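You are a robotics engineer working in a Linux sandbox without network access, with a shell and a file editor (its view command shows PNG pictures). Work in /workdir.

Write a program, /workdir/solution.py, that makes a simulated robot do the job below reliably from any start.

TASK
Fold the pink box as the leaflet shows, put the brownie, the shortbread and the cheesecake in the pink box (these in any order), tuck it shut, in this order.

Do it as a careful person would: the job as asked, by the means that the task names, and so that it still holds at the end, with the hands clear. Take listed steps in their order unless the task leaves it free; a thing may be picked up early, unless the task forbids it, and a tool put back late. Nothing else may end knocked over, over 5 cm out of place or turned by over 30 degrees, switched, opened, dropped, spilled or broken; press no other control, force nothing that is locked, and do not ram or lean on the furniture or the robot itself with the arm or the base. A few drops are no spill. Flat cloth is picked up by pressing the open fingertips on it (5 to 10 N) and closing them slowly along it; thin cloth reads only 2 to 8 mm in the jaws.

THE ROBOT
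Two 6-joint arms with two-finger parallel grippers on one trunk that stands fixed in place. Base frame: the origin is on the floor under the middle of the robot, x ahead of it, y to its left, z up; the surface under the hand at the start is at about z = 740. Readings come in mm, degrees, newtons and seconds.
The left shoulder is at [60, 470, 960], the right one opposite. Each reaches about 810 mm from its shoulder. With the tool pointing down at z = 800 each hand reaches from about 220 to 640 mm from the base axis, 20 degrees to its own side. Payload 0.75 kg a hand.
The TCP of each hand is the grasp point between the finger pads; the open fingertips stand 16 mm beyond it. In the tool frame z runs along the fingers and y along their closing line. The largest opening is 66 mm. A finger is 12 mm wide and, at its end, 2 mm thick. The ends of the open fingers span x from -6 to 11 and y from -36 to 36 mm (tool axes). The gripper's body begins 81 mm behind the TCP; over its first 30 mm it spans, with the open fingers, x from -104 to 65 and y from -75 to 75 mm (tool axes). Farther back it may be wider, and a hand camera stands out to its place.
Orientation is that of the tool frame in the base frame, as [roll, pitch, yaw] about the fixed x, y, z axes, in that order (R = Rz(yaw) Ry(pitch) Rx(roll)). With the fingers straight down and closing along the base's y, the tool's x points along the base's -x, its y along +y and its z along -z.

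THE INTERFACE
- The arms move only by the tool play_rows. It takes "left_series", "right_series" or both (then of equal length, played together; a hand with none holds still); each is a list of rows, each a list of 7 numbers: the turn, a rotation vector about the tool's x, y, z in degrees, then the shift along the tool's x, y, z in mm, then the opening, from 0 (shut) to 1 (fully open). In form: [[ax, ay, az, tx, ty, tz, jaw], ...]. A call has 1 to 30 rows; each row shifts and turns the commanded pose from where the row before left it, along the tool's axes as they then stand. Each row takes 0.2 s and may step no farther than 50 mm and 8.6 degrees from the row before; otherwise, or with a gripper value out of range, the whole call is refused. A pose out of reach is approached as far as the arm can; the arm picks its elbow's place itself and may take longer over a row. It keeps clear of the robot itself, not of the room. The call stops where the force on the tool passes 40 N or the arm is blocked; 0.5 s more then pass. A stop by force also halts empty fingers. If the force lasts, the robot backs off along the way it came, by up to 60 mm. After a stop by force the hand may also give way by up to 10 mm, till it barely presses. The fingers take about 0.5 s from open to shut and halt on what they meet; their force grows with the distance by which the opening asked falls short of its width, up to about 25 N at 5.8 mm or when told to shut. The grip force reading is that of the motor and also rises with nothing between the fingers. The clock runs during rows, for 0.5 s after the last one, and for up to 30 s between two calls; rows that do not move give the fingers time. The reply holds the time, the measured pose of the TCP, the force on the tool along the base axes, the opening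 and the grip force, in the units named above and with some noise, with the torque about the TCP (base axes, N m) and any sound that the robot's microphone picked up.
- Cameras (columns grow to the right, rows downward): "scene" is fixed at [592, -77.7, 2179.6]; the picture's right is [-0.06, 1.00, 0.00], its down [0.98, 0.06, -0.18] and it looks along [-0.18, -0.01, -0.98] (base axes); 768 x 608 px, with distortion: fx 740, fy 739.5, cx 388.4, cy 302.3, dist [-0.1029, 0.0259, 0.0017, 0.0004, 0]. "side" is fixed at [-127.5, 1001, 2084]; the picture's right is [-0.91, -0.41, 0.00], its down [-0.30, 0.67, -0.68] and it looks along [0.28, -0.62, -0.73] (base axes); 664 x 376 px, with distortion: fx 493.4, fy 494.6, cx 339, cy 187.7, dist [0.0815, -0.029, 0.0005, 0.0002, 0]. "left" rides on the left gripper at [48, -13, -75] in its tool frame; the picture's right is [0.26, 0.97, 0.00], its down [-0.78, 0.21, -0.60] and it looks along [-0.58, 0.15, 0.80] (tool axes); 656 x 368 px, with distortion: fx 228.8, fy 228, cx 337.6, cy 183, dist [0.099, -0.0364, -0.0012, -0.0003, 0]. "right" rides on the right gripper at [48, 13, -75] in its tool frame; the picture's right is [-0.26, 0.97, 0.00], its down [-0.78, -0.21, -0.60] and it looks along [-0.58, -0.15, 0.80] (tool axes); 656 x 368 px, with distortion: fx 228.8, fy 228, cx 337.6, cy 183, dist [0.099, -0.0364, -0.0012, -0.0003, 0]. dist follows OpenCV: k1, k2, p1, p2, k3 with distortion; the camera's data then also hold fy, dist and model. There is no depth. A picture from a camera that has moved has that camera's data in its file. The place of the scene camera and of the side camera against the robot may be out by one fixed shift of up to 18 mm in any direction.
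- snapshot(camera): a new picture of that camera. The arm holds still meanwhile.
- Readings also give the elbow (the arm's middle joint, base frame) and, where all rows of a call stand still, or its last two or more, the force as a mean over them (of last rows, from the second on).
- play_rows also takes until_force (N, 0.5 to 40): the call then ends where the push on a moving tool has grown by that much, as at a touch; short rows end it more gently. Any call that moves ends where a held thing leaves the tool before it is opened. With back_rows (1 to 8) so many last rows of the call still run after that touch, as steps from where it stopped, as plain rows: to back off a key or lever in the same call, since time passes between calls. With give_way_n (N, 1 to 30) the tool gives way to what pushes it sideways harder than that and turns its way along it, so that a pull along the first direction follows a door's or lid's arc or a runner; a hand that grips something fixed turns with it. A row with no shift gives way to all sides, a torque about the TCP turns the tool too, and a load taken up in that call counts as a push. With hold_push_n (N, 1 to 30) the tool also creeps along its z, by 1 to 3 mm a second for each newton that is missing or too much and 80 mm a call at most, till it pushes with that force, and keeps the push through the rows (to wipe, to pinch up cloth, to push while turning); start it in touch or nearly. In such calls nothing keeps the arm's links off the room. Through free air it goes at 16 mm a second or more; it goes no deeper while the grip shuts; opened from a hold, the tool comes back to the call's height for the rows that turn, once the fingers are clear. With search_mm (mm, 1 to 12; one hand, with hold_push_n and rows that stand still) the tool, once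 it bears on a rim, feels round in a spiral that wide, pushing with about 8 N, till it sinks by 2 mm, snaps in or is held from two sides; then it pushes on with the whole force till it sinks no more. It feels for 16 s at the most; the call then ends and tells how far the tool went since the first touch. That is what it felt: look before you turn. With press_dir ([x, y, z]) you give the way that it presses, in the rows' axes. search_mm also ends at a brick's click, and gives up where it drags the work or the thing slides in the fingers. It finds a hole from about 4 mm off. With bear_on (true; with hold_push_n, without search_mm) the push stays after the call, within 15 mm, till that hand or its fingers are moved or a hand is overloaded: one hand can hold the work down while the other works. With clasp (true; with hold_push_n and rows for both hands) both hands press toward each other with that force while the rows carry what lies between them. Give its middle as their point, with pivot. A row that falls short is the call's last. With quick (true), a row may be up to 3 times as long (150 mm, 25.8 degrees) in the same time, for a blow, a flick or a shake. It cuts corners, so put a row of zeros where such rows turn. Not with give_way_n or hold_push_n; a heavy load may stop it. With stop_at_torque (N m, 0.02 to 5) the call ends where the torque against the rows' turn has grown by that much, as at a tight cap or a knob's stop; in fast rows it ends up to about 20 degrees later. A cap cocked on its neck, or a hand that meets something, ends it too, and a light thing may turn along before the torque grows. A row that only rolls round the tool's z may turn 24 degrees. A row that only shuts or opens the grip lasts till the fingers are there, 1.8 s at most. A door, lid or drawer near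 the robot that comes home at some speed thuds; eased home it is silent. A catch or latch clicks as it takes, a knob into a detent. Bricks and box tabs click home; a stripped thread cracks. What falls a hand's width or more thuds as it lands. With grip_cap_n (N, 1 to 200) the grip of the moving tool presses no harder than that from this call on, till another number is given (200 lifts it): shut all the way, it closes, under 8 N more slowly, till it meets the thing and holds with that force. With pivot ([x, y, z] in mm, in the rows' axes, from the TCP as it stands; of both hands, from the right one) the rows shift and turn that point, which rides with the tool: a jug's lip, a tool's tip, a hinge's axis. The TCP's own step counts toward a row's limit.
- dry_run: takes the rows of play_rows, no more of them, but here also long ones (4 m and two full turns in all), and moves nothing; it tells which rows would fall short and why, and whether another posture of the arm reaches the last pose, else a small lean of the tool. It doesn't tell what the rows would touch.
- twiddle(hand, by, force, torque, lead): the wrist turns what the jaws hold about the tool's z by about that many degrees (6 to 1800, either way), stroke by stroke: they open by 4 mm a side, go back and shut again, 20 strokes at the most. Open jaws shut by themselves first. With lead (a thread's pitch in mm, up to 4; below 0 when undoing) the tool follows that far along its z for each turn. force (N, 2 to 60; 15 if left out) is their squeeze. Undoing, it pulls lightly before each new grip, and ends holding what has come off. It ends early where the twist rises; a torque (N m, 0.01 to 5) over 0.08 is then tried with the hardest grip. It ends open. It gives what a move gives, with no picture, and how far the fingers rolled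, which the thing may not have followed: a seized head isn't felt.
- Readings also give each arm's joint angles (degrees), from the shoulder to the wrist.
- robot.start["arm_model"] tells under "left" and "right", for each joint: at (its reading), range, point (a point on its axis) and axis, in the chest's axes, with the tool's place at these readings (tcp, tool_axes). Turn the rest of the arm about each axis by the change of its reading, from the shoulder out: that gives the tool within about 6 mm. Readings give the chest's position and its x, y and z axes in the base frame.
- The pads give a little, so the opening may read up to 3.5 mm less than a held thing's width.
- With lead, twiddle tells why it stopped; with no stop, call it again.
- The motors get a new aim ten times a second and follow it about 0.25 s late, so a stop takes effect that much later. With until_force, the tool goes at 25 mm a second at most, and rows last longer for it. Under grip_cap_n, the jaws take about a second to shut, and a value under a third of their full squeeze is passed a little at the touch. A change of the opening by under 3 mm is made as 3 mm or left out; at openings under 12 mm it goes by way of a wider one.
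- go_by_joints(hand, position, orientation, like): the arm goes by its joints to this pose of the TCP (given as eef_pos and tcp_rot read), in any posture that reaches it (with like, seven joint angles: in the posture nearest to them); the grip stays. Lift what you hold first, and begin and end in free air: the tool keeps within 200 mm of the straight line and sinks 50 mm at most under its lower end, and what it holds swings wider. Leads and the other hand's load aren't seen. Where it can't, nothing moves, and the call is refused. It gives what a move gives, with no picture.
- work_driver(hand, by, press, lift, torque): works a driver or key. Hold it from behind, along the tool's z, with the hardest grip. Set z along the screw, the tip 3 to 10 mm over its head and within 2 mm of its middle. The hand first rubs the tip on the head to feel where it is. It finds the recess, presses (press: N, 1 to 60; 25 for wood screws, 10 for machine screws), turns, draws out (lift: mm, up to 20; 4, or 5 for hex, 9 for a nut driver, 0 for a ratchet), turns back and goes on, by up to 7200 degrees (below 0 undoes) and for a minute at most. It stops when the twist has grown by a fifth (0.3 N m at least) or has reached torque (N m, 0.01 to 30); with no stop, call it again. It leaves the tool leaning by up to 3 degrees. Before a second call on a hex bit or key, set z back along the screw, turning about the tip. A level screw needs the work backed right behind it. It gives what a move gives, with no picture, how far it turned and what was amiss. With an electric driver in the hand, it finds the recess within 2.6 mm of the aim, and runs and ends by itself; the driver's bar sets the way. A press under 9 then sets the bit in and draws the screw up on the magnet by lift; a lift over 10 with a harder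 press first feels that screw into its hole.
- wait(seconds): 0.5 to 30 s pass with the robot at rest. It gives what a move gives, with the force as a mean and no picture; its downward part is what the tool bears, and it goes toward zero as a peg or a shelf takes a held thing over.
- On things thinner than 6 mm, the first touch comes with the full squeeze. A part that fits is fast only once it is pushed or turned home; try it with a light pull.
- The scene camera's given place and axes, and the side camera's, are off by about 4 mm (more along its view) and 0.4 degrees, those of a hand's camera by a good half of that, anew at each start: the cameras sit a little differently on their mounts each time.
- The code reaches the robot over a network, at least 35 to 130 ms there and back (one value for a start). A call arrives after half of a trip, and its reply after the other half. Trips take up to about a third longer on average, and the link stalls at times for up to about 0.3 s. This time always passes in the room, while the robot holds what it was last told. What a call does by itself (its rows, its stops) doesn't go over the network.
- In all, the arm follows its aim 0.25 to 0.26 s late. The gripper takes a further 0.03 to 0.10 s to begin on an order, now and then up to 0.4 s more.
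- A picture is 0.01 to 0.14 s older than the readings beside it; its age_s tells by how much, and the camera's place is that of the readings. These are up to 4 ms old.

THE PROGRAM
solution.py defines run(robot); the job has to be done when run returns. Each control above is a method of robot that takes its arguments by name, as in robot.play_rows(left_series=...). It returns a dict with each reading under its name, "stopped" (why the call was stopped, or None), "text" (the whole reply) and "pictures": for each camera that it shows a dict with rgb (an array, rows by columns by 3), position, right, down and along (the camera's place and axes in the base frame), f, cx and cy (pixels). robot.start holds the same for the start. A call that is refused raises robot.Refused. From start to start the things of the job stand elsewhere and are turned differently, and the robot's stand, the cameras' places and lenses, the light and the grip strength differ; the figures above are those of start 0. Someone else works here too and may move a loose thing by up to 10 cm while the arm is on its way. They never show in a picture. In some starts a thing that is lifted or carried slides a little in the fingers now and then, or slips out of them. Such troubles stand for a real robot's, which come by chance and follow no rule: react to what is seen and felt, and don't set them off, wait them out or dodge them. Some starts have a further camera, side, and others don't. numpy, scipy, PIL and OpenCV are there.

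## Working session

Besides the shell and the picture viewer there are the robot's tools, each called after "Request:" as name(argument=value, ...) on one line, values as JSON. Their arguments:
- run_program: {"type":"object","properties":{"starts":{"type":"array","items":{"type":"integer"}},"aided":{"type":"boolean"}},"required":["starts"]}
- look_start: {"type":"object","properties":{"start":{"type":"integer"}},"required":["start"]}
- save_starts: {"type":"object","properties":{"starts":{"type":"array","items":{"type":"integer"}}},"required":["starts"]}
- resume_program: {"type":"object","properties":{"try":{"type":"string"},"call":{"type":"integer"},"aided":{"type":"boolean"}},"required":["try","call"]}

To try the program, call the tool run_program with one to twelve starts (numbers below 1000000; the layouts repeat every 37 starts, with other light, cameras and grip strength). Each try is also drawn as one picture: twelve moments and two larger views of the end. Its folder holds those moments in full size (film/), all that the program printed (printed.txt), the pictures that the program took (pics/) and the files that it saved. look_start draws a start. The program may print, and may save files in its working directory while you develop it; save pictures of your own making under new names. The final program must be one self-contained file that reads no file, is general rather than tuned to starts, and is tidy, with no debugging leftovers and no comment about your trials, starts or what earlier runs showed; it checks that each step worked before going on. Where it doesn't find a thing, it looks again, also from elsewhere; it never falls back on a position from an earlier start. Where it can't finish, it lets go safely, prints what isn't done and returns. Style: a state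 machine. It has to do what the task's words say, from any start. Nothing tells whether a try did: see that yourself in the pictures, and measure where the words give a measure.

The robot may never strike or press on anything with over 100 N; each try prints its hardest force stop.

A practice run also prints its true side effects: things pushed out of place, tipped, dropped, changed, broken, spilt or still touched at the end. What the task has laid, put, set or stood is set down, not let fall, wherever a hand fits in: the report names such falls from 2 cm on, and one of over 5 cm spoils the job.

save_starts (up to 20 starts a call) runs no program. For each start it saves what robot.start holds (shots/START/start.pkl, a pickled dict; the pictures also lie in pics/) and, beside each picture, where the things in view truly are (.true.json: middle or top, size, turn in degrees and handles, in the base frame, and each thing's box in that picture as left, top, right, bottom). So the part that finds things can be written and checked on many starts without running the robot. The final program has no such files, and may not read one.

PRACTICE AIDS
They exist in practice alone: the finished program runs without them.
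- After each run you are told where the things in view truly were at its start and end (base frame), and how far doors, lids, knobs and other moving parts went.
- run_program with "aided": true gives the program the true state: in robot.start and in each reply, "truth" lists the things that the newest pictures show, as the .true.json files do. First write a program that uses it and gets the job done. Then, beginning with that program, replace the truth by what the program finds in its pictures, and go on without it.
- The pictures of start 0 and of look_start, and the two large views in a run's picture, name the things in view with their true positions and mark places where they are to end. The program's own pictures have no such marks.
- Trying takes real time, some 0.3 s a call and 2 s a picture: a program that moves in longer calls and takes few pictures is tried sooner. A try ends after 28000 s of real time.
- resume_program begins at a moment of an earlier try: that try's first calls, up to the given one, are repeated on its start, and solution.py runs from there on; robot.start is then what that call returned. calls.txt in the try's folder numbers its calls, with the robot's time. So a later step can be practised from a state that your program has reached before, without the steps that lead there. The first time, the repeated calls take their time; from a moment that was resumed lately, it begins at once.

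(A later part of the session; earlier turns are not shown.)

```bash
cd /workdir; cat src/c_box.py src/f_motion.py
```

```text
# ------------------------------------------------------------------------------------------------ the things
# Box frame: origin under the middle of the base, u (x) toward the front wall, v (y) across, z up. The box is
# worked with its front toward the left arm, so that the side at +v is the one near the robot.
CARD = 3.
WALL, RIM, INNER, LID = 51.1, 6.7, 48.9, 183.3          # from crease to crease, or to the free edge
CAKES = {'cheesecake': (65., 42., 23.), 'shortbread': (65., 40., 19.), 'brownie': (50., 50., 22.)}


class Panel:
    """A flat piece of the blank. It turns up about a crease through `pivot`, from which it lies toward `out`."""

    def __init__(self, parent, pivot, out, outline):
        self.parent, self.pivot, self.out = parent, np.r_[pivot, CARD / 2], np.r_[out, 0.]
        outline = np.array(outline, np.float32)
        self.outline = (outline if cv2.contourArea(outline, True) > 0 else outline[::-1]).astype(float)
        self.width = ((self.outline - pivot) @ out).max()
        spots = product(*map(partial(sweep, step=12), self.outline.min(0), self.outline.max(0)))
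        self.points = np.array([(*spot, CARD / 2) for spot in spots if cv2.pointPolygonTest(outline, spot, True) > -3])

    def hinge(self, angle):
        R = rotm(angle * np.array([self.out[1], -self.out[0], 0]))
        return frame(self.pivot - R @ self.pivot, R)


def cut_blank():
    def mirrored(*half):
        return list(half) + [(u, -v) for u, v in half[::-1]]

    panels = {
        'base': Panel(None, (0, 0), (0, 0), mirrored((96.6, 91.5), (-96.6, 91.5))),
        'front': Panel('base', (96.6, 0), (1, 0), mirrored((147.7, 92), (96.6, 92))),
        'rim': Panel('front', (147.7, 0), (1, 0), mirrored((154.4, 88.5), (147.7, 88.5))),
        'inner': Panel('rim', (154.4, 0), (1, 0), mirrored((203.3, 32.5), (206.3, 34.5), (206.3, 66), (203.3, 68),
                                                           (203.3, 86), (154.4, 88.5))),
        'back': Panel('base', (-96.6, 0), (-1, 0), mirrored((-96.6, 92), (-147.7, 92))),
        'lid': Panel('back', (-147.7, 0), (-1, 0), mirrored((-147.7, 87.2), (-331, 87.2))),
        'flap': Panel('lid', (-331, 0), (-1, 0), mirrored((-331, 83), (-374.5, 70.5)))}
    side = np.array([(93.2, 91.5), (93.2, 142.7), (-93.2, 142.7), (-93.2, 91.5)])
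    wing = np.array([(-155, 87.2), (-156, 95), (-162, 105), (-178, 118), (-202, 130.5), (-308, 130.5), (-325, 87.2)])
    ear = np.array([(93.2, 94.5), (152.3, 94.5), (152.3, 131), (132.5, 141), (93.2, 141)])
    for name, v in (('far', -1), ('near', 1)):
        panels[name + ' side'] = Panel('base', (0, 91.5 * v), (0, v), side * (1, v))
        panels[name + ' wing'] = Panel('lid', (0, 87.2 * v), (0, v), wing * (1, v))
        for end, u in (('front', 1), ('back', -1)):
            panels['%s %s ear' % (name, end)] = Panel(name + ' side', (93.2 * u, 0), (u, 0), ear * (u, v))
    return panels


PANELS = cut_blank()


def unfolded(angles):
    """Where each panel lies in the box frame, for these crease angles."""
    poses = {}
    for name, panel in PANELS.items():
        poses[name] = poses[panel.parent] @ panel.hinge(angles.get(name, 0.)) if panel.parent else np.eye(4)
    return poses


def card_points(angles):
    return np.vstack([apply(pose, PANELS[name].points) for name, pose in unfolded(angles).items()])


def cake_block(name):
    length, width, height = CAKES[name]
    return (-length / 2, length / 2), (-width / 2, width / 2), (0, height)


class Room:
    """What is known of the box, of the cakes and of what the hands must keep clear of."""
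    PLATFORM = ((-300, 180), (-800, 800), (0, 832))          # the robot's own stand

    def __init__(self):
        self.box = None                                      # pose of the box frame
        self.angles = {name: 0. for name in PANELS if name != 'base'}
        self.cakes = {}                                      # pose of each cake, at the middle of its foot
        self.leaflet = None                                  # pose of the middle of its foot, and half its width
        self.table_from = None                               # the table is known to reach this near the robot

    def standing_card(self):
        points = card_points(self.angles)
        return apply(self.box, points[points[:, 2] > 7]) if self.box is not None else np.zeros((0, 3))

    def cake_points(self, but=None):
        return np.vstack([np.zeros((0, 3))] + [apply(pose, shell(cake_block(name), 8))
                                               for name, pose in self.cakes.items() if name != but])

    def off_leaflet(self, points):
        if self.leaflet is None:
            return np.inf
        pose, half = self.leaflet
        x, y, z = apply(inv(pose), points).T
        return np.max([.85 * (.6 * z - x), abs(y) - half, z - 300], 0).min()

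    def off_fixtures(self, points):
        return min(off_block(points, self.PLATFORM).min(), self.off_leaflet(points))


# ------------------------------------------------------------------------------------------------ doing a stroke
# A stroke is a function that moves the hands through `do`, in the frame of the thing worked on. It is first
# given a Rehearsal, which only checks reach and clearance, and then a Performance.
class Rehearsal:
    """Finds how much room a stroke leaves, in mm or the like, with its thing at `place`."""

    def __init__(self, rig, room, place, cake=None):
        self.left, self.right = rig.arms
        self.room, self.angles, self.place = room, room.angles, place
        self.things = np.vstack([room.cake_points(but=cake), room.standing_card()]) if cake else room.cake_points()
        self.margin, self.arms, self.last, self.latched = np.inf, [], {}, False

    def move(self, arm, way, **_):
        if arm not in self.arms:
            self.arms.append(arm)
        for point in map(as_point, way):
            gap = self.last[arm].gap if point.gap is None else point.gap
            self.last[arm] = Point(point.pose, gap)
            pose = self.place @ point.pose
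            self.margin = min(self.margin, 3 * arm.room(pose))
            if self.margin > -20:
                points = hand_points(pose, gap)
                low = points[points[:, 2] < TABLE + 4, 0]
                self.margin = min(self.margin, self.room.off_fixtures(points), off_hand(self.things, pose, gap) + 6,
                                  low.min(initial=np.inf) - self.room.table_from + 15,
                                  3 * (points[:len(BODY_POINTS), 2].min() - TABLE) + 10)

    def together(self, ways, **_):
        for arm, way in ways.items():
            self.move(arm, way)

    def reach(self, arm, point):
        self.move(arm, [point])

    def convey(self, arm, start, end):
        self.move(arm, [raised(start, 30), raised(end, 30)])

    def slide(self, arm, to):
        self.place = to
        self.move(arm, [self.last[arm]])

    def wait(self, seconds):
        pass

    def settle(self, arm):
        pass

    def width(self, arm, expected):
        return expected

    def sees(self, arm, name, cake):
        return True


class Performance:
    """Carries a stroke out on the thing at `place`."""

    def __init__(self, rig, room, place):
        self.rig, self.room, self.angles, self.place = rig, room, room.angles, place
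        self.left, self.right = rig.arms
        self.wait, self.settle = rig.wait, rig.settle

    @property
    def latched(self):
        return self.rig.clicks >= 2

    def placed(self, point):
        pose, gap, force = as_point(point)
        return Point(self.place @ pose, gap, self.place[:3, :3] @ force)

    def move(self, arm, way, **options):
        self.together({arm: way}, **options)

    def together(self, ways, **options):
        self.rig.move({arm: [self.placed(point) for point in way] for arm, way in ways.items()}, **options)

    def reach(self, arm, point):
        """Goes through free air to the point, and takes up what the soft joints miss it by."""
        travel(self.rig, self.room, arm, self.placed(point))
        self.rig.settle(arm)

    def convey(self, arm, start, end):
        """Takes a held cake from above `start` to above `end`, no higher than what it passes asks for."""
        start, end = self.place @ start, self.place @ end
        cakes = [pose[:2, 3] for pose in self.room.cakes.values() if not np.allclose(pose, self.place)]
        walls, way = self.room.standing_card()[:, :2], []
        for pose in [start] + arm.swing(start, end, 3):
            over_cake = np.interp(norm(np.reshape(cakes, (-1, 2)) - pose[:2, 3], axis=1).min(initial=999),
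                                  (95, 125), (33, 12))
            over_wall = np.interp(norm(walls - pose[:2, 3], axis=1).min(initial=999), (60, 100), (70, 0))
            way.append(raised(pose, min(start[2, 3], end[2, 3]) + max(over_cake, over_wall) - pose[2, 3]))
        self.rig.move({arm: way + [raised(end, 28)]}, step=20, turn=5, rest=1)
        self.rig.settle(arm, within=2)

    def slide(self, arm, to):
        """Slides the box, which the hand has hold of, over the table."""
        grip, hold, press = inv(self.place) @ arm.goal, inv(arm.pose) @ self.place, arm.aim.point.force
        aim = to
        for _ in range(3):
            pull = .4 * norm(press) * unit(((to - self.place) @ grip)[:3, 3])
            self.rig.move({arm: [Point(aim @ grip, None, press + pull)]}, step=14, turn=2.5, rest=1)
            self.room.box = self.place = on_table(*place_of(arm.pose @ hold))
            miss = place_of(inv(self.place) @ to)
            if norm(miss[:2]) < 5 and abs(miss[2]) < 1.5:
                break
            aim = to @ inv(self.place) @ aim
        self.rig.move({arm: [Point(self.place @ grip, None, press)]}, step=8)

    def width(self, arm, expected):
        return arm.width

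    def sees(self, arm, name, cake):
        """Whether the hand's camera shows the cake at about this pose."""
        cake = self.place @ cake
        found = find_cake(self.rig.view(arm), name, cake[:2, 3], (16, 16), cake[2, 3])
        return found is not None and norm((found - cake)[:2, 3]) < 7


def obstacles(rig, room, arm):
    other = rig.other(arm)
    return np.vstack([room.standing_card(), room.cake_points(), hand_points(other.goal, other.width)])


def clearance(room, things, pose, gap):
    points = hand_points(pose, gap)
    return min(off_hand(things, pose, gap), room.off_fixtures(points), points[:, 2].min() - TABLE)


def travel(rig, room, arm, point, rest=1):
    """Takes the empty hand to a point by the lowest way that keeps it clear of everything."""
    things, (start, start_gap, _), (end, gap, _) = obstacles(rig, room, arm), arm.aim.point, point

    def away(pose, height, back):
        """Straight ways out of a pose: back along the fingers, then up."""
        way = [pose @ frame(-back * Z)]
        way.append(raised(way[0], max(0, TABLE + height - way[0][2, 3])))
        while arm.room(way[1]) < 1 and norm(way[1][:3, 3] - arm.shoulder) > 350:
            way[1] = frame(10 * unit(arm.shoulder - way[1][:3, 3])) @ way[1]
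        return way

    def worst(corners, gaps):
        """Least clearance along a way; near its ends only what they have themselves is asked for."""
        least = np.inf
        for A, B, opening in zip(corners, corners[1:], gaps):
            for t in sweep(0, 1, 20 / (norm((B - A)[:3, 3]) + 20))[1:]:
                pose = between(A, B, t)
                near = min(own + .4 * norm((pose - T)[:3, 3]) for T, own in ends)
                least = min(least, 3 * arm.room(pose), clearance(room, things, pose, opening) + max(0, 25 - near))
        return least

    ends = [(start, clearance(room, things, start, start_gap)), (end, clearance(room, things, end, gap))]
    ways = []
    for height, back in product((0, 60, 110, 170, 250, 330), (0, 45)):
        out, into = away(start, height, back), away(end, height, back)[::-1]
        if arm.ik(out[1]) is not None and arm.ik(into[0]) is not None:
            way = out + arm.swing(out[1], into[0]) + [into[1], end]
            gaps = [start_gap] * 2 + [gap] * (len(way) - 2)
            ways.append((worst([start] + way, gaps), way, gaps))
            if ways[-1][0] > min(22, 3 * arm.room(start) - 1, 3 * arm.room(end) - 1):
                break
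    if not ways or max(way[0] for way in ways) < -3:
        raise Trouble('the %s hand has no free way' % arm.name)
    _, way, gaps = max(ways, key=lambda way: way[0])
    points = [Point(pose, opening) for pose, opening, before in zip(way, gaps, [start] + way)
              if not np.allclose(pose, before)]
    slow = [Point(between(points[-2].pose if len(points) > 1 else start, end, t), gap) for t in (.5, .8)]
    rig.move({arm: points[:-1] + slow + [point]}, rest=rest)
```

```bash
cd /workdir; cat src/g_strokes.py
```

```text
# ------------------------------------------------------------------------------------------------ the strokes
HINGE = np.array([0, CARD / 2])
FIRM = 200                                      # a grip without a cap


def sprung(angle):
    """Where a crease comes to rest after it was held at this angle."""
    return .62 * angle - 4


def slope(angles, name):
    """A panel's angle to the table."""
    return sum(angles[part] for part in (('front', 'rim', 'inner') if name == 'inner' else (name,)))


def chain(*links):
    """The point that lies at the end of these (length, angle) links from a crease."""
    return HINGE + sum(polar(*link) for link in links)


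def outer_face(angle):
    return polar(CARD / 2, angle - 90)


class Section:
    """Hand poses in an upright plane across a panel's crease, with the jaws closing in that plane.

    Points and forces are (outward, up) from the foot of the crease. `side` picks the way that the camera faces,
    and the fingers point `lean` degrees that way."""

    def __init__(self, name, along, side, lean=0.):
        panel = PANELS[name]
        self.origin = panel.pivot * (1, 1, 0) + along * abs(panel.out[[1, 0, 2]])
        self.out, self.side, self.lean = panel.out, side, lean

    def at(self, point, tilt, gap, finger=0., force=(0, 0)):
        """The hand's top leans outward by `tilt`. The fingertip at `point` is `finger` outward of the middle."""
        pose = hand(self.origin + point[0] * self.out + point[1] * Z, heading(-self.out) - 90 * self.side,
                    self.lean, tilt * self.side, -finger * self.side)
        return Point(pose, gap, force[0] * self.out + force[1] * Z)

    def outer(self, point, tilt, gap, force=(0, 0)):
        return self.at(point, tilt, gap, gap / 2, force)

    def inner(self, point, tilt, gap, force=(0, 0)):
        return self.at(point, tilt, gap, -gap / 2, force)


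def across_card(angles, name, spot, down, flip, slant):
    """Hand pose with the fingertips on both faces of a panel, at `spot` of the blank and pointing along `down`."""
    z, y = Rz(slant) @ np.r_[down, 0.], flip * Z
    return unfolded(angles)[name] @ frame((*spot, CARD / 2), np.stack([np.cross(y, z), y, z], 1)) @ frame(-4 * X)


def pinch(do, arm, at):
    """Pinches card. `at(lift, gap)` is the hand drawn back by `lift` from the pinch."""
    do.reach(arm, at(32, 30))
    do.move(arm, [at(0, 30), at(0, 0)], step=10, rest=2, grip=FIRM)
    if do.width(arm, CARD) < .8:
        raise Trouble('the %s hand missed the card' % arm.name)


def let_go(do, arm, at):
    do.move(arm, [at(0, 0), at(0, 28), at(0, 28), at(0, 28), at(45, 28)], step=12)


def on_wall(do, name, along, side, lean):
    """A pinch from above on a standing wall."""
    cut, angle = Section(name, along, side, lean), do.angles[name]
    inset = (-3.3, 0) if name == 'front' else (0, 0)
    return lambda lift, gap: cut.at(chain((27 + lift, angle)) + inset, 90 - angle, gap)


def pin(do, arm, pose, gap, force):
    do.reach(arm, Point(raised(pose, 12), gap))
    do.move(arm, [raised(pose, 1), Point(pose, gap, -force * Z)], step=4)


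def unpin(do, arm, pose):
    do.move(arm, [pose, raised(pose, 7), raised(pose, 14)], step=7)


def drag(do, spot, looks, lean, to):
    """Slides the blank under the open fingertips."""
    pose = hand((*spot, CARD), looks, lean)
    pin(do, do.right, pose, WIDE, 18)
    do.slide(do.right, to)
    unpin(do, do.right, pose)


def carry(do, name, along, side, lean, to):
    """Slides the box by one of its walls."""
    arm, at = do.left if name == 'front' else do.right, on_wall(do, name, along, side, lean)
    pinch(do, arm, at)
    do.slide(arm, to)
    let_go(do, arm, at)


def prise(do, name, along, side, lean):
    """Lifts a low panel's edge: one finger pins the card behind the crease, the other bears on the cut edge,
    and the hand rocks back over the first."""
    arm, cut, flat = do.right, Section(name, along, side, lean), slope(do.angles, name) < 5
    width = INNER if name == 'inner' else PANELS[name].width
    span, press, top = min(64, width + 16), 20, 44
    level = np.degrees(CARD / span)

    def pinning(tilt, gap, force=(0, 0), lift=0, held=span):
        return cut.at((width - span - 3, CARD + lift), tilt, gap, -held / 2, force)

    do.reach(arm, cut.outer((width + 8, 12), 6, span))
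    do.move(arm, [cut.outer((width + 8, 1), 6, span), cut.outer((width + 8, 0), 6, span, (0, -3)),
                  cut.outer((width - 3, 0), 6, span, (-3, -3)), pinning(level, span, (-3, -6)),
                  pinning(level, span, (-3, -press))], step=4)
    tilts = [level] * 3 + list(sweep(level, -.75, .25)) if flat else sweep(level, 1, .25)
    do.move(arm, [pinning(tilt, 0, (-6, -press)) for tilt in tilts], grip=12 if flat else 9)
    gap = do.width(arm, span) - 14
    for tilt in sweep(-12, -top, 8):
        held = do.width(arm, span - 3) - 1
        do.move(arm, [pinning(tilt, gap, (-6, -press), held=held)], turn=4, rest=12 * flat)
    do.wait(6)
    do.move(arm, [pinning(-top, gap, (0, -6), held=held), pinning(-top, WIDE, (0, -3)), pinning(-top, WIDE, (0, -3)),
                  pinning(-top, WIDE, lift=6), pinning(-top / 2, WIDE, lift=50)], step=12)


def scoop(do, name, along, side, lean, slant, top):
    """Slips a finger under a lifted edge, `slant` steeper than the panel, pinches the panel and bends it to `top`."""
    arm, cut, start = do.right, Section(name, along, side, lean), max(10, slope(do.angles, name))
    entry, span = min(85, start + slant), np.interp(slant, (30, 50), (32, 44))
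    lag = 5 if name == 'inner' else np.interp(start, (10, 25), (.3 * slant, 0))      # a short grip leaves it slanted

    def edge(angle):
        if name != 'inner':
            return chain((PANELS[name].width, angle))
        front = np.interp(angle, (start, top - lag), (0, 6))
        return chain((WALL, front), (RIM, (angle + front) / 2), (INNER, angle)) - (WALL + RIM, 0)

    lip = edge(start) + outer_face(start)
    depth = min(24, (lip[1] - min(2.5, lip[1] / 4)) / sin(entry))
    inside, z = lip - polar(depth, entry) + (-3, .5)

    def under(out, gap, lift=0.):
        return cut.outer((out, z + lift), 90 - entry, gap)

    def holding(angle, gap=0, lift=0):
        return cut.at(edge(angle - lag) - polar(depth, angle) + (0, lift), 90 - angle, gap)

    do.reach(arm, under(lip[0] + 11, span, 12))
    do.move(arm, [under(lip[0] + 11, span), under(lip[0] + 4, span)], step=4)
    do.settle(arm)
    do.move(arm, [under(inside, span)] + [under(inside, gap) for gap in sweep(span, 20, 2)], step=4, grip=FIRM)
    do.move(arm, [Point(between(under(inside, 20).pose, holding(entry).pose, t), max(0, 20 - 26 * t))
                  for t in sweep(.1, 1, .1)], step=10, rest=2)
    if do.width(arm, CARD) < .8:
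        raise Trouble('the %s slipped out of the pinch' % name)
    do.move(arm, [holding(angle) for angle in sweep(entry, top, 5)], step=10)
    do.wait(10)
    rest = sprung(top - lag) + lag - (8 if name == 'inner' else 0)
    do.move(arm, [holding(angle) for angle in sweep(top - 7, rest, 7)]
            + [holding(rest, 26), holding(rest, 26), holding(rest, 26, 45)], step=14)


def flatten(do, name, along, side, lean):
    """Lays a standing wing nearly flat on the lid, so that it springs back no farther than upright."""
    arm, cut, press = do.right, Section(name, along, side, lean), 20

    def pinning(tilt, gap, force=press, lift=0):
        return cut.inner((-49, CARD + lift), -tilt, gap, (0, -force))

    way = [pinning(*step) for step in ((12, 65), (20, 62), (26, 57), (30, 48), (30, 40), (30, 32), (30, 25), (30, 22))]
    do.reach(arm, pinning(3, WIDE, 0, 14))
    do.move(arm, [pinning(3, WIDE, 0, 1), pinning(3, WIDE)], step=4, grip=FIRM)
    do.move(arm, way, turn=3, rest=3)
    do.wait(10)
    do.move(arm, way[-2:1:-1] + [pinning(20, WIDE), pinning(12, WIDE, 0), pinning(12, WIDE, 0, 10),
                                 pinning(12, WIDE, 0, 55)], step=12)


def turn_ear(do, name, flip, slant, top):
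    """Pinches an ear from above and swings it in to `top`."""
    u, v = PANELS[name].out[0], PANELS[PANELS[name].parent].out[1]

    def holding(angle, lift=0, gap=0):
        spot = (u * 137, v * (123 + lift))
        return Point(across_card({**do.angles, name: angle}, name, spot, (0, -v), flip, slant), gap)

    pinch(do, do.right, partial(holding, do.angles[name]))
    do.move(do.right, [holding(angle) for angle in sweep(do.angles[name], top, 6)], step=12)
    do.wait(10)
    do.move(do.right, [holding(angle) for angle in sweep(top - 7, sprung(top), 7)], step=14)
    let_go(do, do.right, partial(holding, sprung(top)))


def steadied(do, stroke, along):
    """Does a stroke with the right hand while the left one holds the front wall."""
    at = on_wall(do, 'front', along, -1, 10)
    pinch(do, do.left, at)
    stroke(do)
    let_go(do, do.left, at)


def lift_front(do):
    """Lifts the front wall off the table by the standing inner wall."""
    cut = Section('front', 68, -1, 8)
    start, bend, top, rest = do.angles['front'], do.angles['rim'] + do.angles['inner'], 50, 23

    def holding(front, inner, lift=0, gap=0, force=(0, 0)):
        return cut.at(chain((WALL + RIM, front), (INNER - 22 + lift, inner)), 90 - inner, gap, 0, force)

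    pinch(do, do.left, partial(holding, start, start + bend))
    do.move(do.left, [holding(front, np.interp(front, (start, top), (start + bend, 102)), force=polar(3, front + 90))
                      for front in sweep(start, top, 5)], step=10)
    do.wait(4)
    let_go(do, do.left, partial(holding, rest, rest + bend))
    return rest


def on_rim(along, z, force=0, u=105):
    """The shut right hand, with a finger's flank level over the rim of the front wall."""
    return Point(hand((u, along, z), 270, 0, 61), 0, -force * Z)


def bear_on_rim(do, along):
    do.reach(do.right, on_rim(along, 105, u=20))
    do.move(do.right, [on_rim(along, 80, u=90)])
    do.reach(do.right, on_rim(along, 70))
    do.move(do.right, [on_rim(along, 60), on_rim(along, 57, 10)], step=3, rest=3)


def leave_rim(do, along):
    do.move(do.right, [on_rim(along, z) for z in (54, 62, 80)], step=4)


def press_rim(do, along):
    """Presses the rolled front wall down till its tabs click home."""
    bear_on_rim(do, along)
    for force in (26, 33, 28, 35):
        if not do.latched:
            do.move(do.right, [on_rim(along, 51, force)], step=3, rest=20)
    leave_rim(do, along)


def lock_front(do):
    """Raises the front wall, rolls the inner wall over it and presses the tabs into their slots."""
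    left, right, cut = do.left, do.right, Section('front', 68, -1, 10)

    def under(front, force=0):
        return cut.outer(chain((46, front)) + outer_face(front), 38, WIDE, polar(force, front + 90))

    def astride(inner, outer, force=(0, 0)):
        across = np.subtract(outer, inner)
        return cut.outer(outer, -heading(across), norm(across), force)

    def squeezing(gap, lift=0):
        return Section('front', 66, -1, 24).at((-3.1, 28 + lift), 0, gap)

    base = hand((-39, -30, CARD), -6, 24)
    pin(do, right, base, 33, 20)
    if do.angles['front'] < 60:
        front = do.angles['front'] if do.angles['front'] > 18 else lift_front(do)
        beside = polar(58, front) + (12, -16)
        beside[1] = max(1, beside[1])
        do.reach(left, cut.outer(beside + (15, 15), 38, WIDE))
        do.move(left, [cut.outer(beside + (6, 0), 38, WIDE), under(front - 8)]
                + [under(angle, 3) for angle in sweep(front - 3, 89, 4)], step=8)
    else:
        do.reach(left, cut.outer((14, 56), 38, WIDE))
        do.move(left, [cut.outer((10, 46), 38, WIDE), under(89, 3)], step=6)
    do.move(left, [astride((-32.6, 78), (.9, 48), (-3, 0))], step=8, rest=2)
    do.move(left, [astride((-34.6, 58), (.9, 44), (-3, -3))], step=5, turn=3)
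    do.move(left, [astride((-32.6, 40), (1.4, 38), (-2, -6))], step=4, turn=3)
    do.move(left, [astride((-25, 28), (1.9, 28), (-1, -6))], step=2, rest=3)
    do.wait(5)
    do.move(left, [cut.at((-3.1, 30), 0, 0, 0, (0, -4))], step=3, rest=6)
    for _ in range(5):
        if do.width(left, 8) > 8.4:
            do.wait(4)
    if not 5 < do.width(left, 8) < 12:
        do.move(left, [cut.at((-3.1, 30), 0, WIDE), cut.at((-20, 100), 20, WIDE)], step=8, rest=2)
        raise Trouble('the inner wall did not roll over')
    do.move(left, [cut.at((-3.1, 30), 0, 18), squeezing(18), squeezing(0)], turn=3, rest=10)
    unpin(do, right, base)
    do.move(right, [raised(base, 95)])
    bear_on_rim(do, -45)
    for _ in range(3):
        if not do.latched:
            do.move(right, [on_rim(-45, 52, 28)], step=3, rest=4)
            for grip in (12, 8, 5, 3):                            # the lighter the pinch, the farther the wall sinks
                do.move(left, [squeezing(0)], rest=15, grip=grip)
            do.move(right, [on_rim(-45, 51, 33)], step=3, rest=8)
    do.move(left, [squeezing(WIDE)], rest=3)
    if not do.latched:
        do.wait(6)
    do.move(left, [squeezing(WIDE, 60)], step=12)
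    leave_rim(do, -45)


def lid_point(back, lid, along=LID):
    """A point of the lid's outer face, in a section across the back wall's crease."""
    return chain((WALL, back), (along, back + lid)) + outer_face(back + lid)


def lift_lid(do):
    """Lifts the flat lid by a wing, so that a finger can get under it."""
    def holding(back, lift=0, gap=0, force=0):
        pose = across_card({**do.angles, 'back': back, 'lid': 0}, 'near wing', (-250, 108 + lift), (0, -1), -1, 22)
        return Point(pose, gap, force * np.array([sin(back) - 2 * cos(back), 0, 2 * sin(back) + cos(back)]))

    pinch(do, do.right, partial(holding, do.angles['back'] + .8 * do.angles['lid']))
    do.move(do.right, [holding(back, force=1) for back in sweep(do.angles['back'], 45, 3)], step=14)
    do.wait(8)
    do.move(do.right, [holding(back) for back in sweep(45, 14, 4)], step=14)
    let_go(do, do.right, partial(holding, 14))


def raise_back(do):
    """Pushes the lid and the back wall up from below, a little past upright."""
    cut, start = Section('back', 0, 1, -8), do.angles['back'] + .8 * do.angles['lid']

    def under(back, away=(0, 0)):
        out, up = lid_point(back, 0) - polar(20, max(45, back))
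        return cut.outer(np.add((out, max(4, up)), away), 45, WIDE)

    do.reach(do.right, under(start, (46, 8)))
    do.move(do.right, [under(start, (40, 0)), under(start)], step=10)
    do.move(do.right, [under(back) for back in sweep(start, 96, 3)], step=14)
    do.wait(10)
    do.move(do.right, [under(back) for back in sweep(92, 36, 4)] + [under(36, (50, -15))], step=14)


def front_stick(point, force=(0, 0), tilt=45):
    """The shut left hand, reaching in over the front wall."""
    return Section('front', 0, -1, 10).at(point, tilt, 0, 2, force)


def brace_front(do):
    do.reach(do.left, front_stick((12, 30)))
    do.move(do.left, [front_stick((3.4, 28))], step=4)


def unbrace_front(do):
    do.move(do.left, [front_stick((14, 32)), front_stick((68, 70))], step=10)


def bend_lid(do):
    """Brings the lid nearly down once, so that it stays bent over."""
    cut, start = Section('back', 0, 1, -8), do.angles['back'] + .8 * do.angles['lid']

    def behind(back, lid, away=(0, 0)):
        tilt = np.interp(lid, (40, 80), (46, 40))
        return cut.at(lid_point(back, lid) - polar(25, max(116 - tilt, back + lid)) + away, tilt, 0, -2)

    brace_front(do)
    do.reach(do.right, behind(start, 0, (40, 0)))
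    do.move(do.right, [behind(back, 0) for back in sweep(start - 2, 88, 3)], step=12)
    do.move(do.right, [behind(88, lid) for lid in sweep(0, 60, 2)], step=10)
    unbrace_front(do)
    do.move(do.right, [behind(88, lid) for lid in sweep(60, 82, 2)], step=10)
    do.wait(10)
    do.move(do.right, [behind(88, lid) for lid in sweep(80, 0, 3)] + [behind(88, 0, (35, 10))], step=12)


def tuck(do):
    """The right hand sits astride the back corner and brings the lid down; the left one folds the flap inside."""
    left, right, cut = do.left, do.right, Section('back', 0, 1, -8)
    flap, top = do.angles['flap'], 112

    def astride(lid, away=(0, 0)):
        low, along = np.array([CARD / 2, 43.]), polar(1, 90 + lid)
        to_hinge = low - lid_point(90, lid, 0)
        high = (to_hinge @ along + np.sqrt((to_hinge @ along) ** 2 - to_hinge @ to_hinge + WIDE ** 2)) * along
        push = (-2 * (lid > 58), 0)
        return cut.outer(low + away, min(50, 180 - heading(high - to_hinge)), WIDE, push)

    def on_flap(lid, bend, away=(0, 0)):
        out, up = chain((WALL, 90), (LID, 90 + lid), (25, 90 + lid + bend)) + outer_face(90 + lid + bend)
        return front_stick(np.add((-out - 2 * 96.6, up), away), (-.06 * (bend - flap) * (not any(away)), 0))

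    brace_front(do)
    do.reach(right, astride(0, (85, 0)))
    do.move(right, [astride(0, (30, 0))], step=8)
    do.move(right, [astride(0)] + [astride(lid) for lid in sweep(44, 58, 2)], step=6)
    unbrace_front(do)
    do.move(right, [astride(lid) for lid in sweep(58, 71, 1)], step=6)
    do.move(left, [on_flap(71, flap, (45, 15))], step=20)
    do.move(left, [on_flap(71, flap, (10, 8))], step=10, rest=2)
    do.move(left, [on_flap(71, bend) for bend in sweep(flap, top, 5)], step=4, rest=2)
    for lids in (sweep(73, 77, 1), sweep(78, 82, 1)):
        do.together({left: [on_flap(lid, top) for lid in lids], right: [astride(lid) for lid in lids]}, step=10)
    do.move(left, [on_flap(82, top, away) for away in ((8, 0), (30, 10), (60, 50))], step=5)
    do.move(right, [astride(82, away)._replace(force=(0, 0, 0)) for away in ((10, 15), (40, 70))], step=8)


def press_lid(do):
    """Presses the lid down level with the rim."""
    def at(z):
        return front_stick((-25, z), tilt=20)

    do.reach(do.left, at(90))
    do.move(do.left, [at(70), at(51)], step=4, rest=10)
    do.move(do.left, [at(60), at(95)], step=6)


def cake_grasps(name):
    """Ways to take a cake, as (awkwardness, hand pose in the cake's frame, opening), the plainest first."""
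    length, width, _ = CAKES[name]
    choices = product(range(0, 360, 90 if length == width else 180), (0, 10, -10, 20, -20, 30, -30),
                      (0, 15, 30, 40, 46, -15, -30, -38), (0, 8, -8, 15, -15), (0, 10, -10, 18, -18))
    ranked = sorted((max(lean, -1.3 * lean) + 2 * abs(skew) + 4 * abs(roll) + 1.5 * abs(along),
                     turn, skew, lean, roll, along) for turn, skew, lean, roll, along in choices)
    own = shell(cake_block(name), 5)
    for awkwardness, turn, skew, lean, roll, along in ranked:
        gap = WIDE if skew or roll else min(WIDE, width + 16)
        tip = Rz(turn) @ (along * X + 10 * sin(lean) * Rz(skew) @ X) + max(4, 1 + gap / 2 * abs(sin(roll))) * Z
        pose = hand(tip, turn + skew, lean, roll)
        if hand_points(pose, gap)[:len(BODY_POINTS), 2].min() > 8 and all(
                off_hand(own, raised(pose, lift), gap) > 3 for lift in (0, 10, 20) if skew or roll):
            yield awkwardness, pose, gap


def move_cake(do, arm, name, grasp, gap, to):
    """Takes a cake in a light grip, carries it low and sets it down at `to`."""
    width, goal = CAKES[name][1], inv(do.place) @ to @ grasp
    do.reach(arm, Point(raised(grasp, 34), gap))
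    if not do.sees(arm, name, np.eye(4)):
        raise Trouble('the %s is no longer there' % name)
    do.move(arm, [grasp], step=8, rest=1)
    do.move(arm, [Point(grasp, width - 7)], rest=10, grip=3)
    try:
        do.convey(arm, grasp, goal)
        held = do.sees(arm, name, raised(goal, 28) @ inv(grasp))
        if held:
            do.move(arm, [raised(goal, 8), raised(goal, .5)], step=6, rest=2)
    except Trouble:
        do.convey(arm, inv(do.place) @ arm.goal, grasp)
        do.move(arm, [grasp, Point(grasp, gap), raised(grasp, 60)], step=8)
        raise
    if not held:
        raise Trouble('the %s slipped out of the fingers' % name)
    do.move(arm, [Point(raised(goal, .5), width + 8)], rest=3)
    do.move(arm, [raised(goal, 25), raised(goal, 75)], step=14)
```

```bash
cd /workdir; cat src/h_job.py; cat src/e_eyes.py
```

```text
# ------------------------------------------------------------------------------------------------ the job
# Where the arms work best on each part: the middle of the base (x, y), and where and how the hand meets the crease.
Fold = namedtuple('Fold', 'station along side goal top')
FOLDS = {'far side': Fold((370, -200), -55, 1, 79, 140), 'near side': Fold((445, -150), -55, -1, 79, 140),
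         'inner': Fold((375, -245), 0, -1, 60, 140), 'far wing': Fold((385, -40), -245, 1, 87, 138),
         'flap': Fold((385, -40), 0, 1, 53, 110), 'near wing': Fold((435, -5), -240, -1, 87, 138)}
EAR_STATION, LOCK_STATION, LID_STATION, FILL_STATION = (380, -225), (385, -90), (400, -15), (370, 20)
KEEP_CLEAR = 190                                # cakes must lie beyond this y while the box is folded
SHELF = {'cheesecake': (33, -39), 'shortbread': (33, 39), 'brownie': (-30, 8)}         # their places in the box
ENOUGH, AMPLE = 5, 16                           # margins of a rehearsal


class Job:
    """The state machine. A state's method returns True when its step is seen to be done; otherwise it has made one
    stroke toward that and is entered again."""

    def __init__(self, robot):
        self.rig, self.room = Rig(robot), Room()
        self.left, self.right = self.rig.arms
        self.eyes = Eyes(self.rig, self.room)
        self.visits, self.strokes, self.locked = Counter(), Counter(), False
        ears = ['far back ear', 'near back ear', 'near front ear', 'far front ear']
        self.states = {
            'survey the table': self.eyes.survey,
            'calibrate the arms': self.eyes.calibrate,
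            'set the cakes aside': self.set_cakes_aside,
            **{'raise the ' + name: partial(self.raise_panel, name) for name in ('far side', 'near side')},
            **{'turn in the ' + name: partial(self.turn_in, name) for name in ears},
            'raise the inner wall': partial(self.raise_panel, 'inner'),
            'lock the front wall': self.lock,
            **{'raise the ' + name: partial(self.raise_panel, name) for name in ('far wing', 'flap', 'near wing')},
            **{'square the ' + name: partial(self.square, name) for name in ears[1::-1]},
            'raise the back wall': self.raise_back,
            **{'put in the ' + name: partial(self.put_in, name) for name in CAKES},
            'tuck the box shut': self.shut}
        self.state = next(iter(self.states))

    def run(self):
        names = list(self.states)
        while self.state and self.visits[self.state] < 24:
            self.visits[self.state] += 1
            try:
                if self.states[self.state]():
                    print('Done:', self.state)
                    self.state = dict(zip(names, names[1:])).get(self.state)
            except (Trouble, self.rig.robot.Refused) as trouble:
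                print('Trouble (%s): %s' % (self.state, trouble))
                self.recover()
        self.recover(park=True)
        if self.state:
            print('Not done:', ', '.join(names[names.index(self.state):]))

    def recover(self, park=False):
        """Each hand lets go and draws back into free air."""
        for arm in self.rig.arms:
            try:
                if clearance(self.room, obstacles(self.rig, self.room, arm), arm.pose, arm.width) < 30:
                    gap, back = min(WIDE, arm.width + 22) if arm.width > .8 else 0, arm.pose @ frame(-45 * Z)
                    self.rig.move({arm: [Point(arm.pose, gap)]}, step=8, rest=3, grip=FIRM)
                    self.rig.move({arm: [back, raised(back, 25)]}, step=10, rest=2)
                    arm.resume()
                if park:
                    self.eyes.park(arm)
            except (Trouble, self.rig.robot.Refused) as trouble:
                print('Trouble in drawing back: %s' % trouble)

    def look(self, arm, name, along=0.):
        self.eyes.look(arm, name, along)
        if self.locked and self.room.angles['front'] < 70:
            self.state = 'lock the front wall'
            raise Trouble('the front wall has come open')

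    # -------------------------------------------------------------------------------------------- choosing strokes
    def rehearse(self, stroke, place, cake=None):
        rehearsal = Rehearsal(self.rig, self.room, place, cake)
        stroke(rehearsal)
        return rehearsal

    def choose(self, strokes, place):
        """The first of these strokes that has ample room with the box at `place`, or else the one with most."""
        own = 4 + self.room.off_leaflet(apply(place, card_points(self.room.angles)))
        best = (-np.inf, None)
        for stroke in strokes:
            best = max(best, (self.rehearse(stroke, place).margin, stroke), key=lambda choice: choice[0])
            if best[0] >= AMPLE:
                break
        return min(best[0], own), best[1]

    def perform(self, stroke, place, cake=None):
        first = self.rehearse(stroke, place, cake).arms[0]
        self.eyes.park(self.rig.other(first))
        stroke(Performance(self.rig, self.room, place))

    def stationed(self, strokes, station):
        """The stroke to make if the box stands well for it; otherwise the box is moved and None is returned."""
        margin, stroke = self.choose(strokes, self.room.box)
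        astray = place_of(self.room.box) - (*station, 90)
        if margin >= ENOUGH and norm(astray[:2]) < (45 if margin >= AMPLE else 35) and abs(wrap(astray[2])) < 9:
            return stroke
        best = (-np.inf, None)
        for shift in sorted(product(range(-60, 61, 12), repeat=2), key=norm):
            place = on_table(*np.add(station, shift), 90)
            if AMPLE - norm(shift) / 8 > best[0]:
                best = max(best, (min(AMPLE, self.choose(strokes, place)[0]) - norm(shift) / 8, place),
                           key=lambda choice: choice[0])
        astray = place_of(inv(best[1]) @ self.room.box)
        if abs(astray[2]) < 8 and norm(astray[:2]) < (25 if margin >= ENOUGH else 7) and margin > -3:
            return stroke
        self.move_box(best[1])
        return None

    def move_box(self, to):
        angles, ways = self.room.angles, []
        if angles['front'] > 80:
            ways += [partial(carry, name='front', along=0, side=-1, lean=lean, to=to) for lean in (10, 25)]
        for name, side in (('near side', -1), ('far side', 1)):
            if angles[name] > 60:
                ways += [partial(carry, name=name, along=along, side=side, lean=lean, to=to) for lean in (0, 12, 25)
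                         for along in ((-40, -65, 0) if angles['back'] < 15 else (30,))]
        if angles['back'] < 15:
            ways = ways[2:] + ways[:2] if angles['front'] > 80 else ways
            ways += [partial(drag, spot=spot, looks=looks, lean=lean, to=to)
                     for lean, looks in ((0, -90), (20, -30), (35, -45)) for spot in ((-50, -15), (-50, 25))]
        margin, stroke = self.choose(ways, self.room.box)
        if margin < -3:
            raise Trouble('the box cannot be moved')
        self.perform(stroke, self.room.box)

    def work(self, strokes, station, expect):
        """Makes one of the strokes, or first moves the box. `expect` holds the angles that it should leave."""
        stroke = self.stationed(strokes, station)
        if stroke:
            self.strokes[self.state] += 1
            self.eyes.touched = dict(expect)
            self.perform(stroke, self.room.box)
            self.room.angles.update(expect)

    def reached(self, angle, goal, usual):
        """A crease that stays short of its goal after the usual number of strokes is let off a little."""
        return angle >= goal - 2 * max(0, self.strokes[self.state] + 1 - usual)

    # -------------------------------------------------------------------------------------------- folding
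    def raise_panel(self, name):
        fold = FOLDS[name]
        self.look(self.right, name, fold.along)
        angle = self.room.angles[name] + (self.room.angles['rim'] if name == 'inner' else 0)
        if angle > 45 and self.reached(angle, fold.goal, 4):
            return True
        where = dict(name=name, along=fold.along, side=fold.side)
        if angle < (13 if self.strokes[self.state] < 2 else 9):
            strokes, expect = partial(prise, **where), {name: 22}
        elif 'wing' in name and angle > 55:
            strokes, expect = partial(flatten, **where), {name: 90}
        else:
            strokes = partial(scoop, top=fold.top, **where)
            expect = {'inner': 60, 'rim': 14} if name == 'inner' else {name: sprung(fold.top) - 2}
        self.work([partial(strokes, lean=lean) for lean in (0, 8, 16)], fold.station, expect)

    @staticmethod
    def ear_strokes(name, top):
        return [partial(turn_ear, name=name, flip=flip, slant=slant, top=top)
                for slant in (0, 8, -8, 16, -16) for flip in (1, -1)]

    def turn_in(self, name):
        self.look(self.right, name)
        if self.reached(self.room.angles[name], 72, 2):
            return True
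        self.work(self.ear_strokes(name, 143), EAR_STATION, {name: 80})

    def square(self, name):
        """The back wall closes over the back ears only if they stand square."""
        self.look(self.right, name)
        if self.reached(self.room.angles[name], 86.5, 2):
            return True
        self.work([partial(steadied, stroke=stroke, along=-45 if 'near' in name else 25)
                   for stroke in self.ear_strokes(name, 154)], LID_STATION, {name: 90})

    def lock(self):
        self.locked = False
        self.look(self.left if self.room.box[1, 3] > LOCK_STATION[1] - 50 else self.right, 'front')
        angles, strokes = self.room.angles, self.strokes[self.state]
        if angles['front'] < 80 or (self.rig.clicks < 2 and angles['rim'] + angles['inner'] < 168):
            self.rig.clicks = 0
            self.work([lock_front], LOCK_STATION, {'front': 90, 'rim': 80, 'inner': 99, 'near side': 88, 'far side': 88,
                                                   'near front ear': 90, 'far front ear': 90})
        elif self.rig.clicks < 2 and strokes < 7:
            self.work([partial(press_rim, along=(0, 45, -45)[strokes % 3])], LOCK_STATION, {})
        else:
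            self.locked = True
        return self.locked

    def raise_back(self):
        self.look(self.right, 'lid')
        back, lid = self.room.angles['back'], self.room.angles['lid']
        if back + lid > 24:
            return True
        if lid_point(back, lid)[1] < 11:
            stroke, expect = lift_lid, {'back': 8, 'lid': -2}
        else:
            stroke, expect = raise_back, {'back': 35, 'lid': -1}
        self.work([partial(steadied, stroke=stroke, along=0)], LID_STATION, expect)

    # -------------------------------------------------------------------------------------------- the cakes
    def cake_strokes(self, name, arm, places, most=np.inf):
        """Yields (awkwardness, stroke) for each way to take a cake to the first of `places(grasp)` that has room."""
        cake = self.room.cakes[name]
        for awkwardness, grasp, gap in cake_grasps(name):
            if awkwardness > most:
                return
            stroke = partial(move_cake, arm=arm, name=name, grasp=grasp, gap=gap)
            if arm.room(cake @ grasp) > 1 and self.rehearse(partial(stroke, to=cake), cake, name).margin > 4:
                for to in places:
                    if self.rehearse(partial(stroke, to=to), cake, name).margin > 4:
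                        yield awkwardness, partial(stroke, to=to)
                        break

    def handy(self, name):
        return any(self.cake_strokes(name, self.left, [self.room.cakes[name]], most=15))

    def set_aside(self, name):
        """The stroke that takes a cake to free table near the left arm, and its awkwardness."""
        cake, others = self.room.cakes[name], np.vstack([self.room.cake_points(but=name), self.eyes.blank_points()])
        for arm, ys in ((self.left, range(KEEP_CLEAR + 20, 400, 20)), (self.right, range(-60, 60, 20))):
            spots = [np.array([x, y, TABLE]) for x, y in product(range(340, 560, 20), ys)]
            spots = [spot for spot in spots if norm((others - spot)[:, :2], axis=1).min() > 72]
            near = cake[:3, 3] if arm is self.left else self.left.shoulder
            spots.sort(key=lambda spot: norm(spot - near) + 1500 * self.eyes.cluttered(spot))
            places = [frame(spot, Rz(heading(spot - arm.shoulder) - heading(cake[:3, 3] - arm.shoulder)) @ cake[:3, :3])
                      for spot in spots[:25]]
            for awkwardness, stroke in self.cake_strokes(name, arm, places):
                return awkwardness + 200 * (arm is self.right), stroke
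        return np.inf, None

    def make_cake_stroke(self, name, stroke):
        if stroke is None:
            raise Trouble('the %s cannot be taken' % name)
        self.perform(stroke, self.room.cakes[name], name)
        self.room.cakes[name] = stroke.keywords['to']

    def set_cakes_aside(self):
        todo = [name for name, cake in self.room.cakes.items() if cake[1, 3] < KEEP_CLEAR or not self.handy(name)]
        if not todo:
            return True
        name = min(todo, key=lambda name: self.set_aside(name)[0])
        self.eyes.look_at_cake(name)
        self.make_cake_stroke(name, self.set_aside(name)[1])
        self.eyes.look_at_cake(name, close=False)

    def inside(self, name):
        return abs(apply(inv(self.room.box) @ self.room.cakes[name], shell(cake_block(name), 100))[:, :2]).max() < 82

    def put_in(self, name):
        self.look(self.left, 'base')
        if not self.stationed([partial(brace_front)], FILL_STATION):
            return False
        self.eyes.look_at_cake(name, close=not self.inside(name))
        if self.inside(name):
            return True
        places = [self.room.box @ frame((*SHELF[name], CARD), Rz(turn))
                  for turn in (range(0, 360, 90) if name == 'brownie' else (90, 270))]
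        stroke = next(self.cake_strokes(name, self.left, places, most=30), None) or self.set_aside(name)
        self.make_cake_stroke(name, stroke[1])

    # -------------------------------------------------------------------------------------------- closing
    def shut(self):
        self.look(self.left, 'flap')
        angles = self.room.angles
        down = angles['back'] + angles['lid']
        if down > 177 or (down > 172 and self.strokes[self.state] > 3):
            return True
        if down > 166:
            self.work([press_lid], FILL_STATION, {'back': 89, 'lid': 91, 'flap': 87})
        elif down > 80:
            self.work([tuck], np.add(FILL_STATION, (0, 25)), {'back': 87, 'lid': 86, 'flap': 90})
        else:
            self.work([bend_lid], FILL_STATION, {'back': 53, 'lid': 47})


def run(robot):
    Job(robot).run()


class Eyes:
    """Looks at the things from good viewpoints and keeps the room up to date."""

    def __init__(self, rig, room):
        self.rig, self.room = rig, room
        self.scene_error = np.eye(4)
        self.table = None                       # the scene camera's view of the table, without the arms
        self.touched = {}                       # the creases that the last stroke was to change

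    def park(self, arm):
        pose = hand((280, -480 * arm.side, 1000), 0)
        if not np.allclose(arm.goal, pose):
            travel(self.rig, self.room, arm, Point(pose, WIDE))

    def overview(self):
        for arm in self.rig.arms:
            self.park(arm)
        self.table = self.rig.view()
        self.table.pose = self.scene_error @ self.table.pose
        return self.table

    def view_from(self, arm, eye, target, headings):
        """Takes a picture from as near to `eye` as the hand may go, its camera facing one of these headings."""
        self.park(self.rig.other(arm))
        things, outward = obstacles(self.rig, self.room, arm), heading(target - arm.shoulder)
        headings = sorted(headings, key=lambda looks: abs(wrap(looks - outward)))
        inward = unit((arm.shoulder - eye) * (1, 1, 0))
        for back, up in sorted(product(range(0, 300, 20), (0, 40, 80, -40)), key=norm):
            for looks in headings:
                pose = viewing(arm, eye + back * inward + up * Z, target, looks)
                if arm.room(pose) > 4 and clearance(self.room, things, pose, WIDE) > 30:
                    return self.view_at(arm, pose)
        raise Trouble('the %s hand has no view there' % arm.name)

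    def view_at(self, arm, pose):
        travel(self.rig, self.room, arm, Point(pose, WIDE), rest=2)
        return self.rig.view(arm)

    def blank_points(self):
        return apply(self.room.box, card_points(self.room.angles))

    def cluttered(self, spot):
        """The share of the table round a spot that does not show bare wood."""
        around = np.arange(-45, 46, 5.)
        bare = np.float32((self.table.wood > .4) & (self.table.wood > 2 * self.table.pink))
        return 1 - self.table.plan(bare, spot[0] + around, spot[1] + around, TABLE).mean()

    def find_box(self, view):
        box = find_box(view, self.room.angles, np.array([400., -150]), (300, 400), np.arange(0, 360, 4.), 6.)
        if box is not None:
            x, y, turn = place_of(box)
            box = find_box(view, self.room.angles, np.array([x, y]), (12, 12), turn + np.arange(-4, 5), 2.)
        if box is None:
            raise Trouble('the box is not in sight')
        return box

    def find_cake(self, name):
        """Searches the table for a cake, from above and then with the left hand's camera."""
        cake = find_cake(self.table, name, np.array([470., 100]), (260, 380), mm=3.)
        for x, y in product((360, 520), (60, 200, 340)):
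            if cake is None:
                spot = np.array([x, y, TABLE])
                view = self.view_from(self.rig.left, spot + 330 * Z, spot, (0, -90, 90))
                cake = find_cake(view, name, spot[:2], (160, 160), mm=2.)
        if cake is None:
            raise Trouble('the %s is not in sight' % name)
        return cake

    def survey(self):
        view = self.overview()
        self.room.box, self.room.leaflet = self.find_box(view), find_leaflet(view)
        self.room.cakes = {name: self.find_cake(name) for name in CAKES}
        self.room.table_from = np.vstack([self.blank_points(), self.room.cake_points()])[:, 0].min()
        return True

    def blank_views(self, arm):
        """Views of the flat blank from hand poses like those of the strokes, or as near to them as there is room."""
        self.park(self.rig.other(arm))
        box, things = self.room.box, obstacles(self.rig, self.room, arm)
        outward = heading(box[:3, 3] - arm.shoulder)
        for looks, lean, roll, ahead, height in ((-70, -3, -9, -30, 130), (0, -30, 0, -30, 150), (70, -3, 9, -30, 130),
                                                 (70, 9, -28, 10, 70), (0, 25, 0, -10, 70), (-70, 9, 28, 10, 70),
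                                                 (-20, -9, 30, -60, 80), (20, -9, -30, -60, 80)):
            for up, back in sorted(product((0, 40, 80, 120), range(-40, 400, 10)), key=lambda by: by[0] + abs(by[1])):
                pose = hand(box[:3, 3] + Rz(outward) @ (ahead - back, 0, height + up), outward + looks, lean, roll)
                if arm.room(pose) > 4 and clearance(self.room, things, pose, WIDE) > 35:
                    yield self.view_at(arm, pose)
                    break

    def calibrate(self):
        """Finds the arms' joint offsets and the cameras' seats from views of the flat blank."""
        before = self.room.box
        sightings = [sight_blank(view, before) for arm in self.rig.arms[::-1] for view in self.blank_views(arm)]
        sightings = [sighting for sighting in sightings if sighting]
        self.survey()
        moved = place_of(inv(before) @ self.room.box)
        if norm(moved[:2]) > 4 or abs(moved[2]) > 1.5:
            raise Trouble('the blank was moved meanwhile')
        if any(sum(sighting[0].arm is arm for sighting in sightings) < 4 for arm in self.rig.arms):
            raise Trouble('too few views of the blank')
        box = calibrate(self.rig.arms, sightings, before)
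        self.scene_error = frame((box - before)[:3, 3]) @ self.scene_error
        self.survey()
        self.room.box = box
        return True

    def look(self, arm, name, along=0.):
        """Two views of a panel, from either side of its crease, give the box's pose and its creases' angles."""
        room, panel = self.room, PANELS[name]
        if 'ear' in name:
            spot, out = np.array([93 * panel.out[0], 60 * PANELS[panel.parent].out[1], 30]), X
        elif name == 'base':
            spot, out = np.array([30, 0, 30]), X
        else:
            on_crease = panel.pivot + along * abs(panel.out[[1, 0, 2]])
            spot, out = apply(unfolded(room.angles)[name], on_crease + .4 * panel.width * panel.out), panel.out
        target, out = apply(room.box, spot), room.box[:3, :3] @ out
        eyes = sorted((target + 250 * Z + aside * out for aside in (-95, 95)),
                      key=lambda eye: norm(eye - arm.pose[:3, 3]))
        self.observe([self.view_from(arm, eye, target, heading(out) + np.array([0, 180])) for eye in eyes], name)

    def look_at_cake(self, name, close=True):
        """Finds a cake with a hand's camera; with `close`, again from just above it."""
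        room, height = self.room, 270
        for _ in range(5):
            was = room.cakes[name]
            arm = min(self.rig.arms, key=lambda arm: norm(was[:3, 3] - arm.shoulder) + 90 * (arm is self.rig.right))
            target = was[:3, 3] + 20 * Z
            view = self.view_from(arm, target + height * Z, target, heading(target - arm.shoulder) + np.array([0, 180]))
            boxed = abs(apply(inv(room.box), target)[:2]).max() < 90
            cake = find_cake(view, name, target[:2], (120, 120), TABLE + CARD * boxed, 2.)
            if cake is None:
                self.overview()
                room.cakes[name], height = self.find_cake(name), 270
                continue
            room.cakes[name] = cake
            if norm((cake - was)[:2, 3]) < 20:
                fine = find_cake(view, name, cake[:2, 3], (6, 6), cake[2, 3])
                room.cakes[name] = cake if fine is None else fine
                if not close or height < 200:
                    return
                height = 165
        raise Trouble('the %s is not in sight' % name)
```

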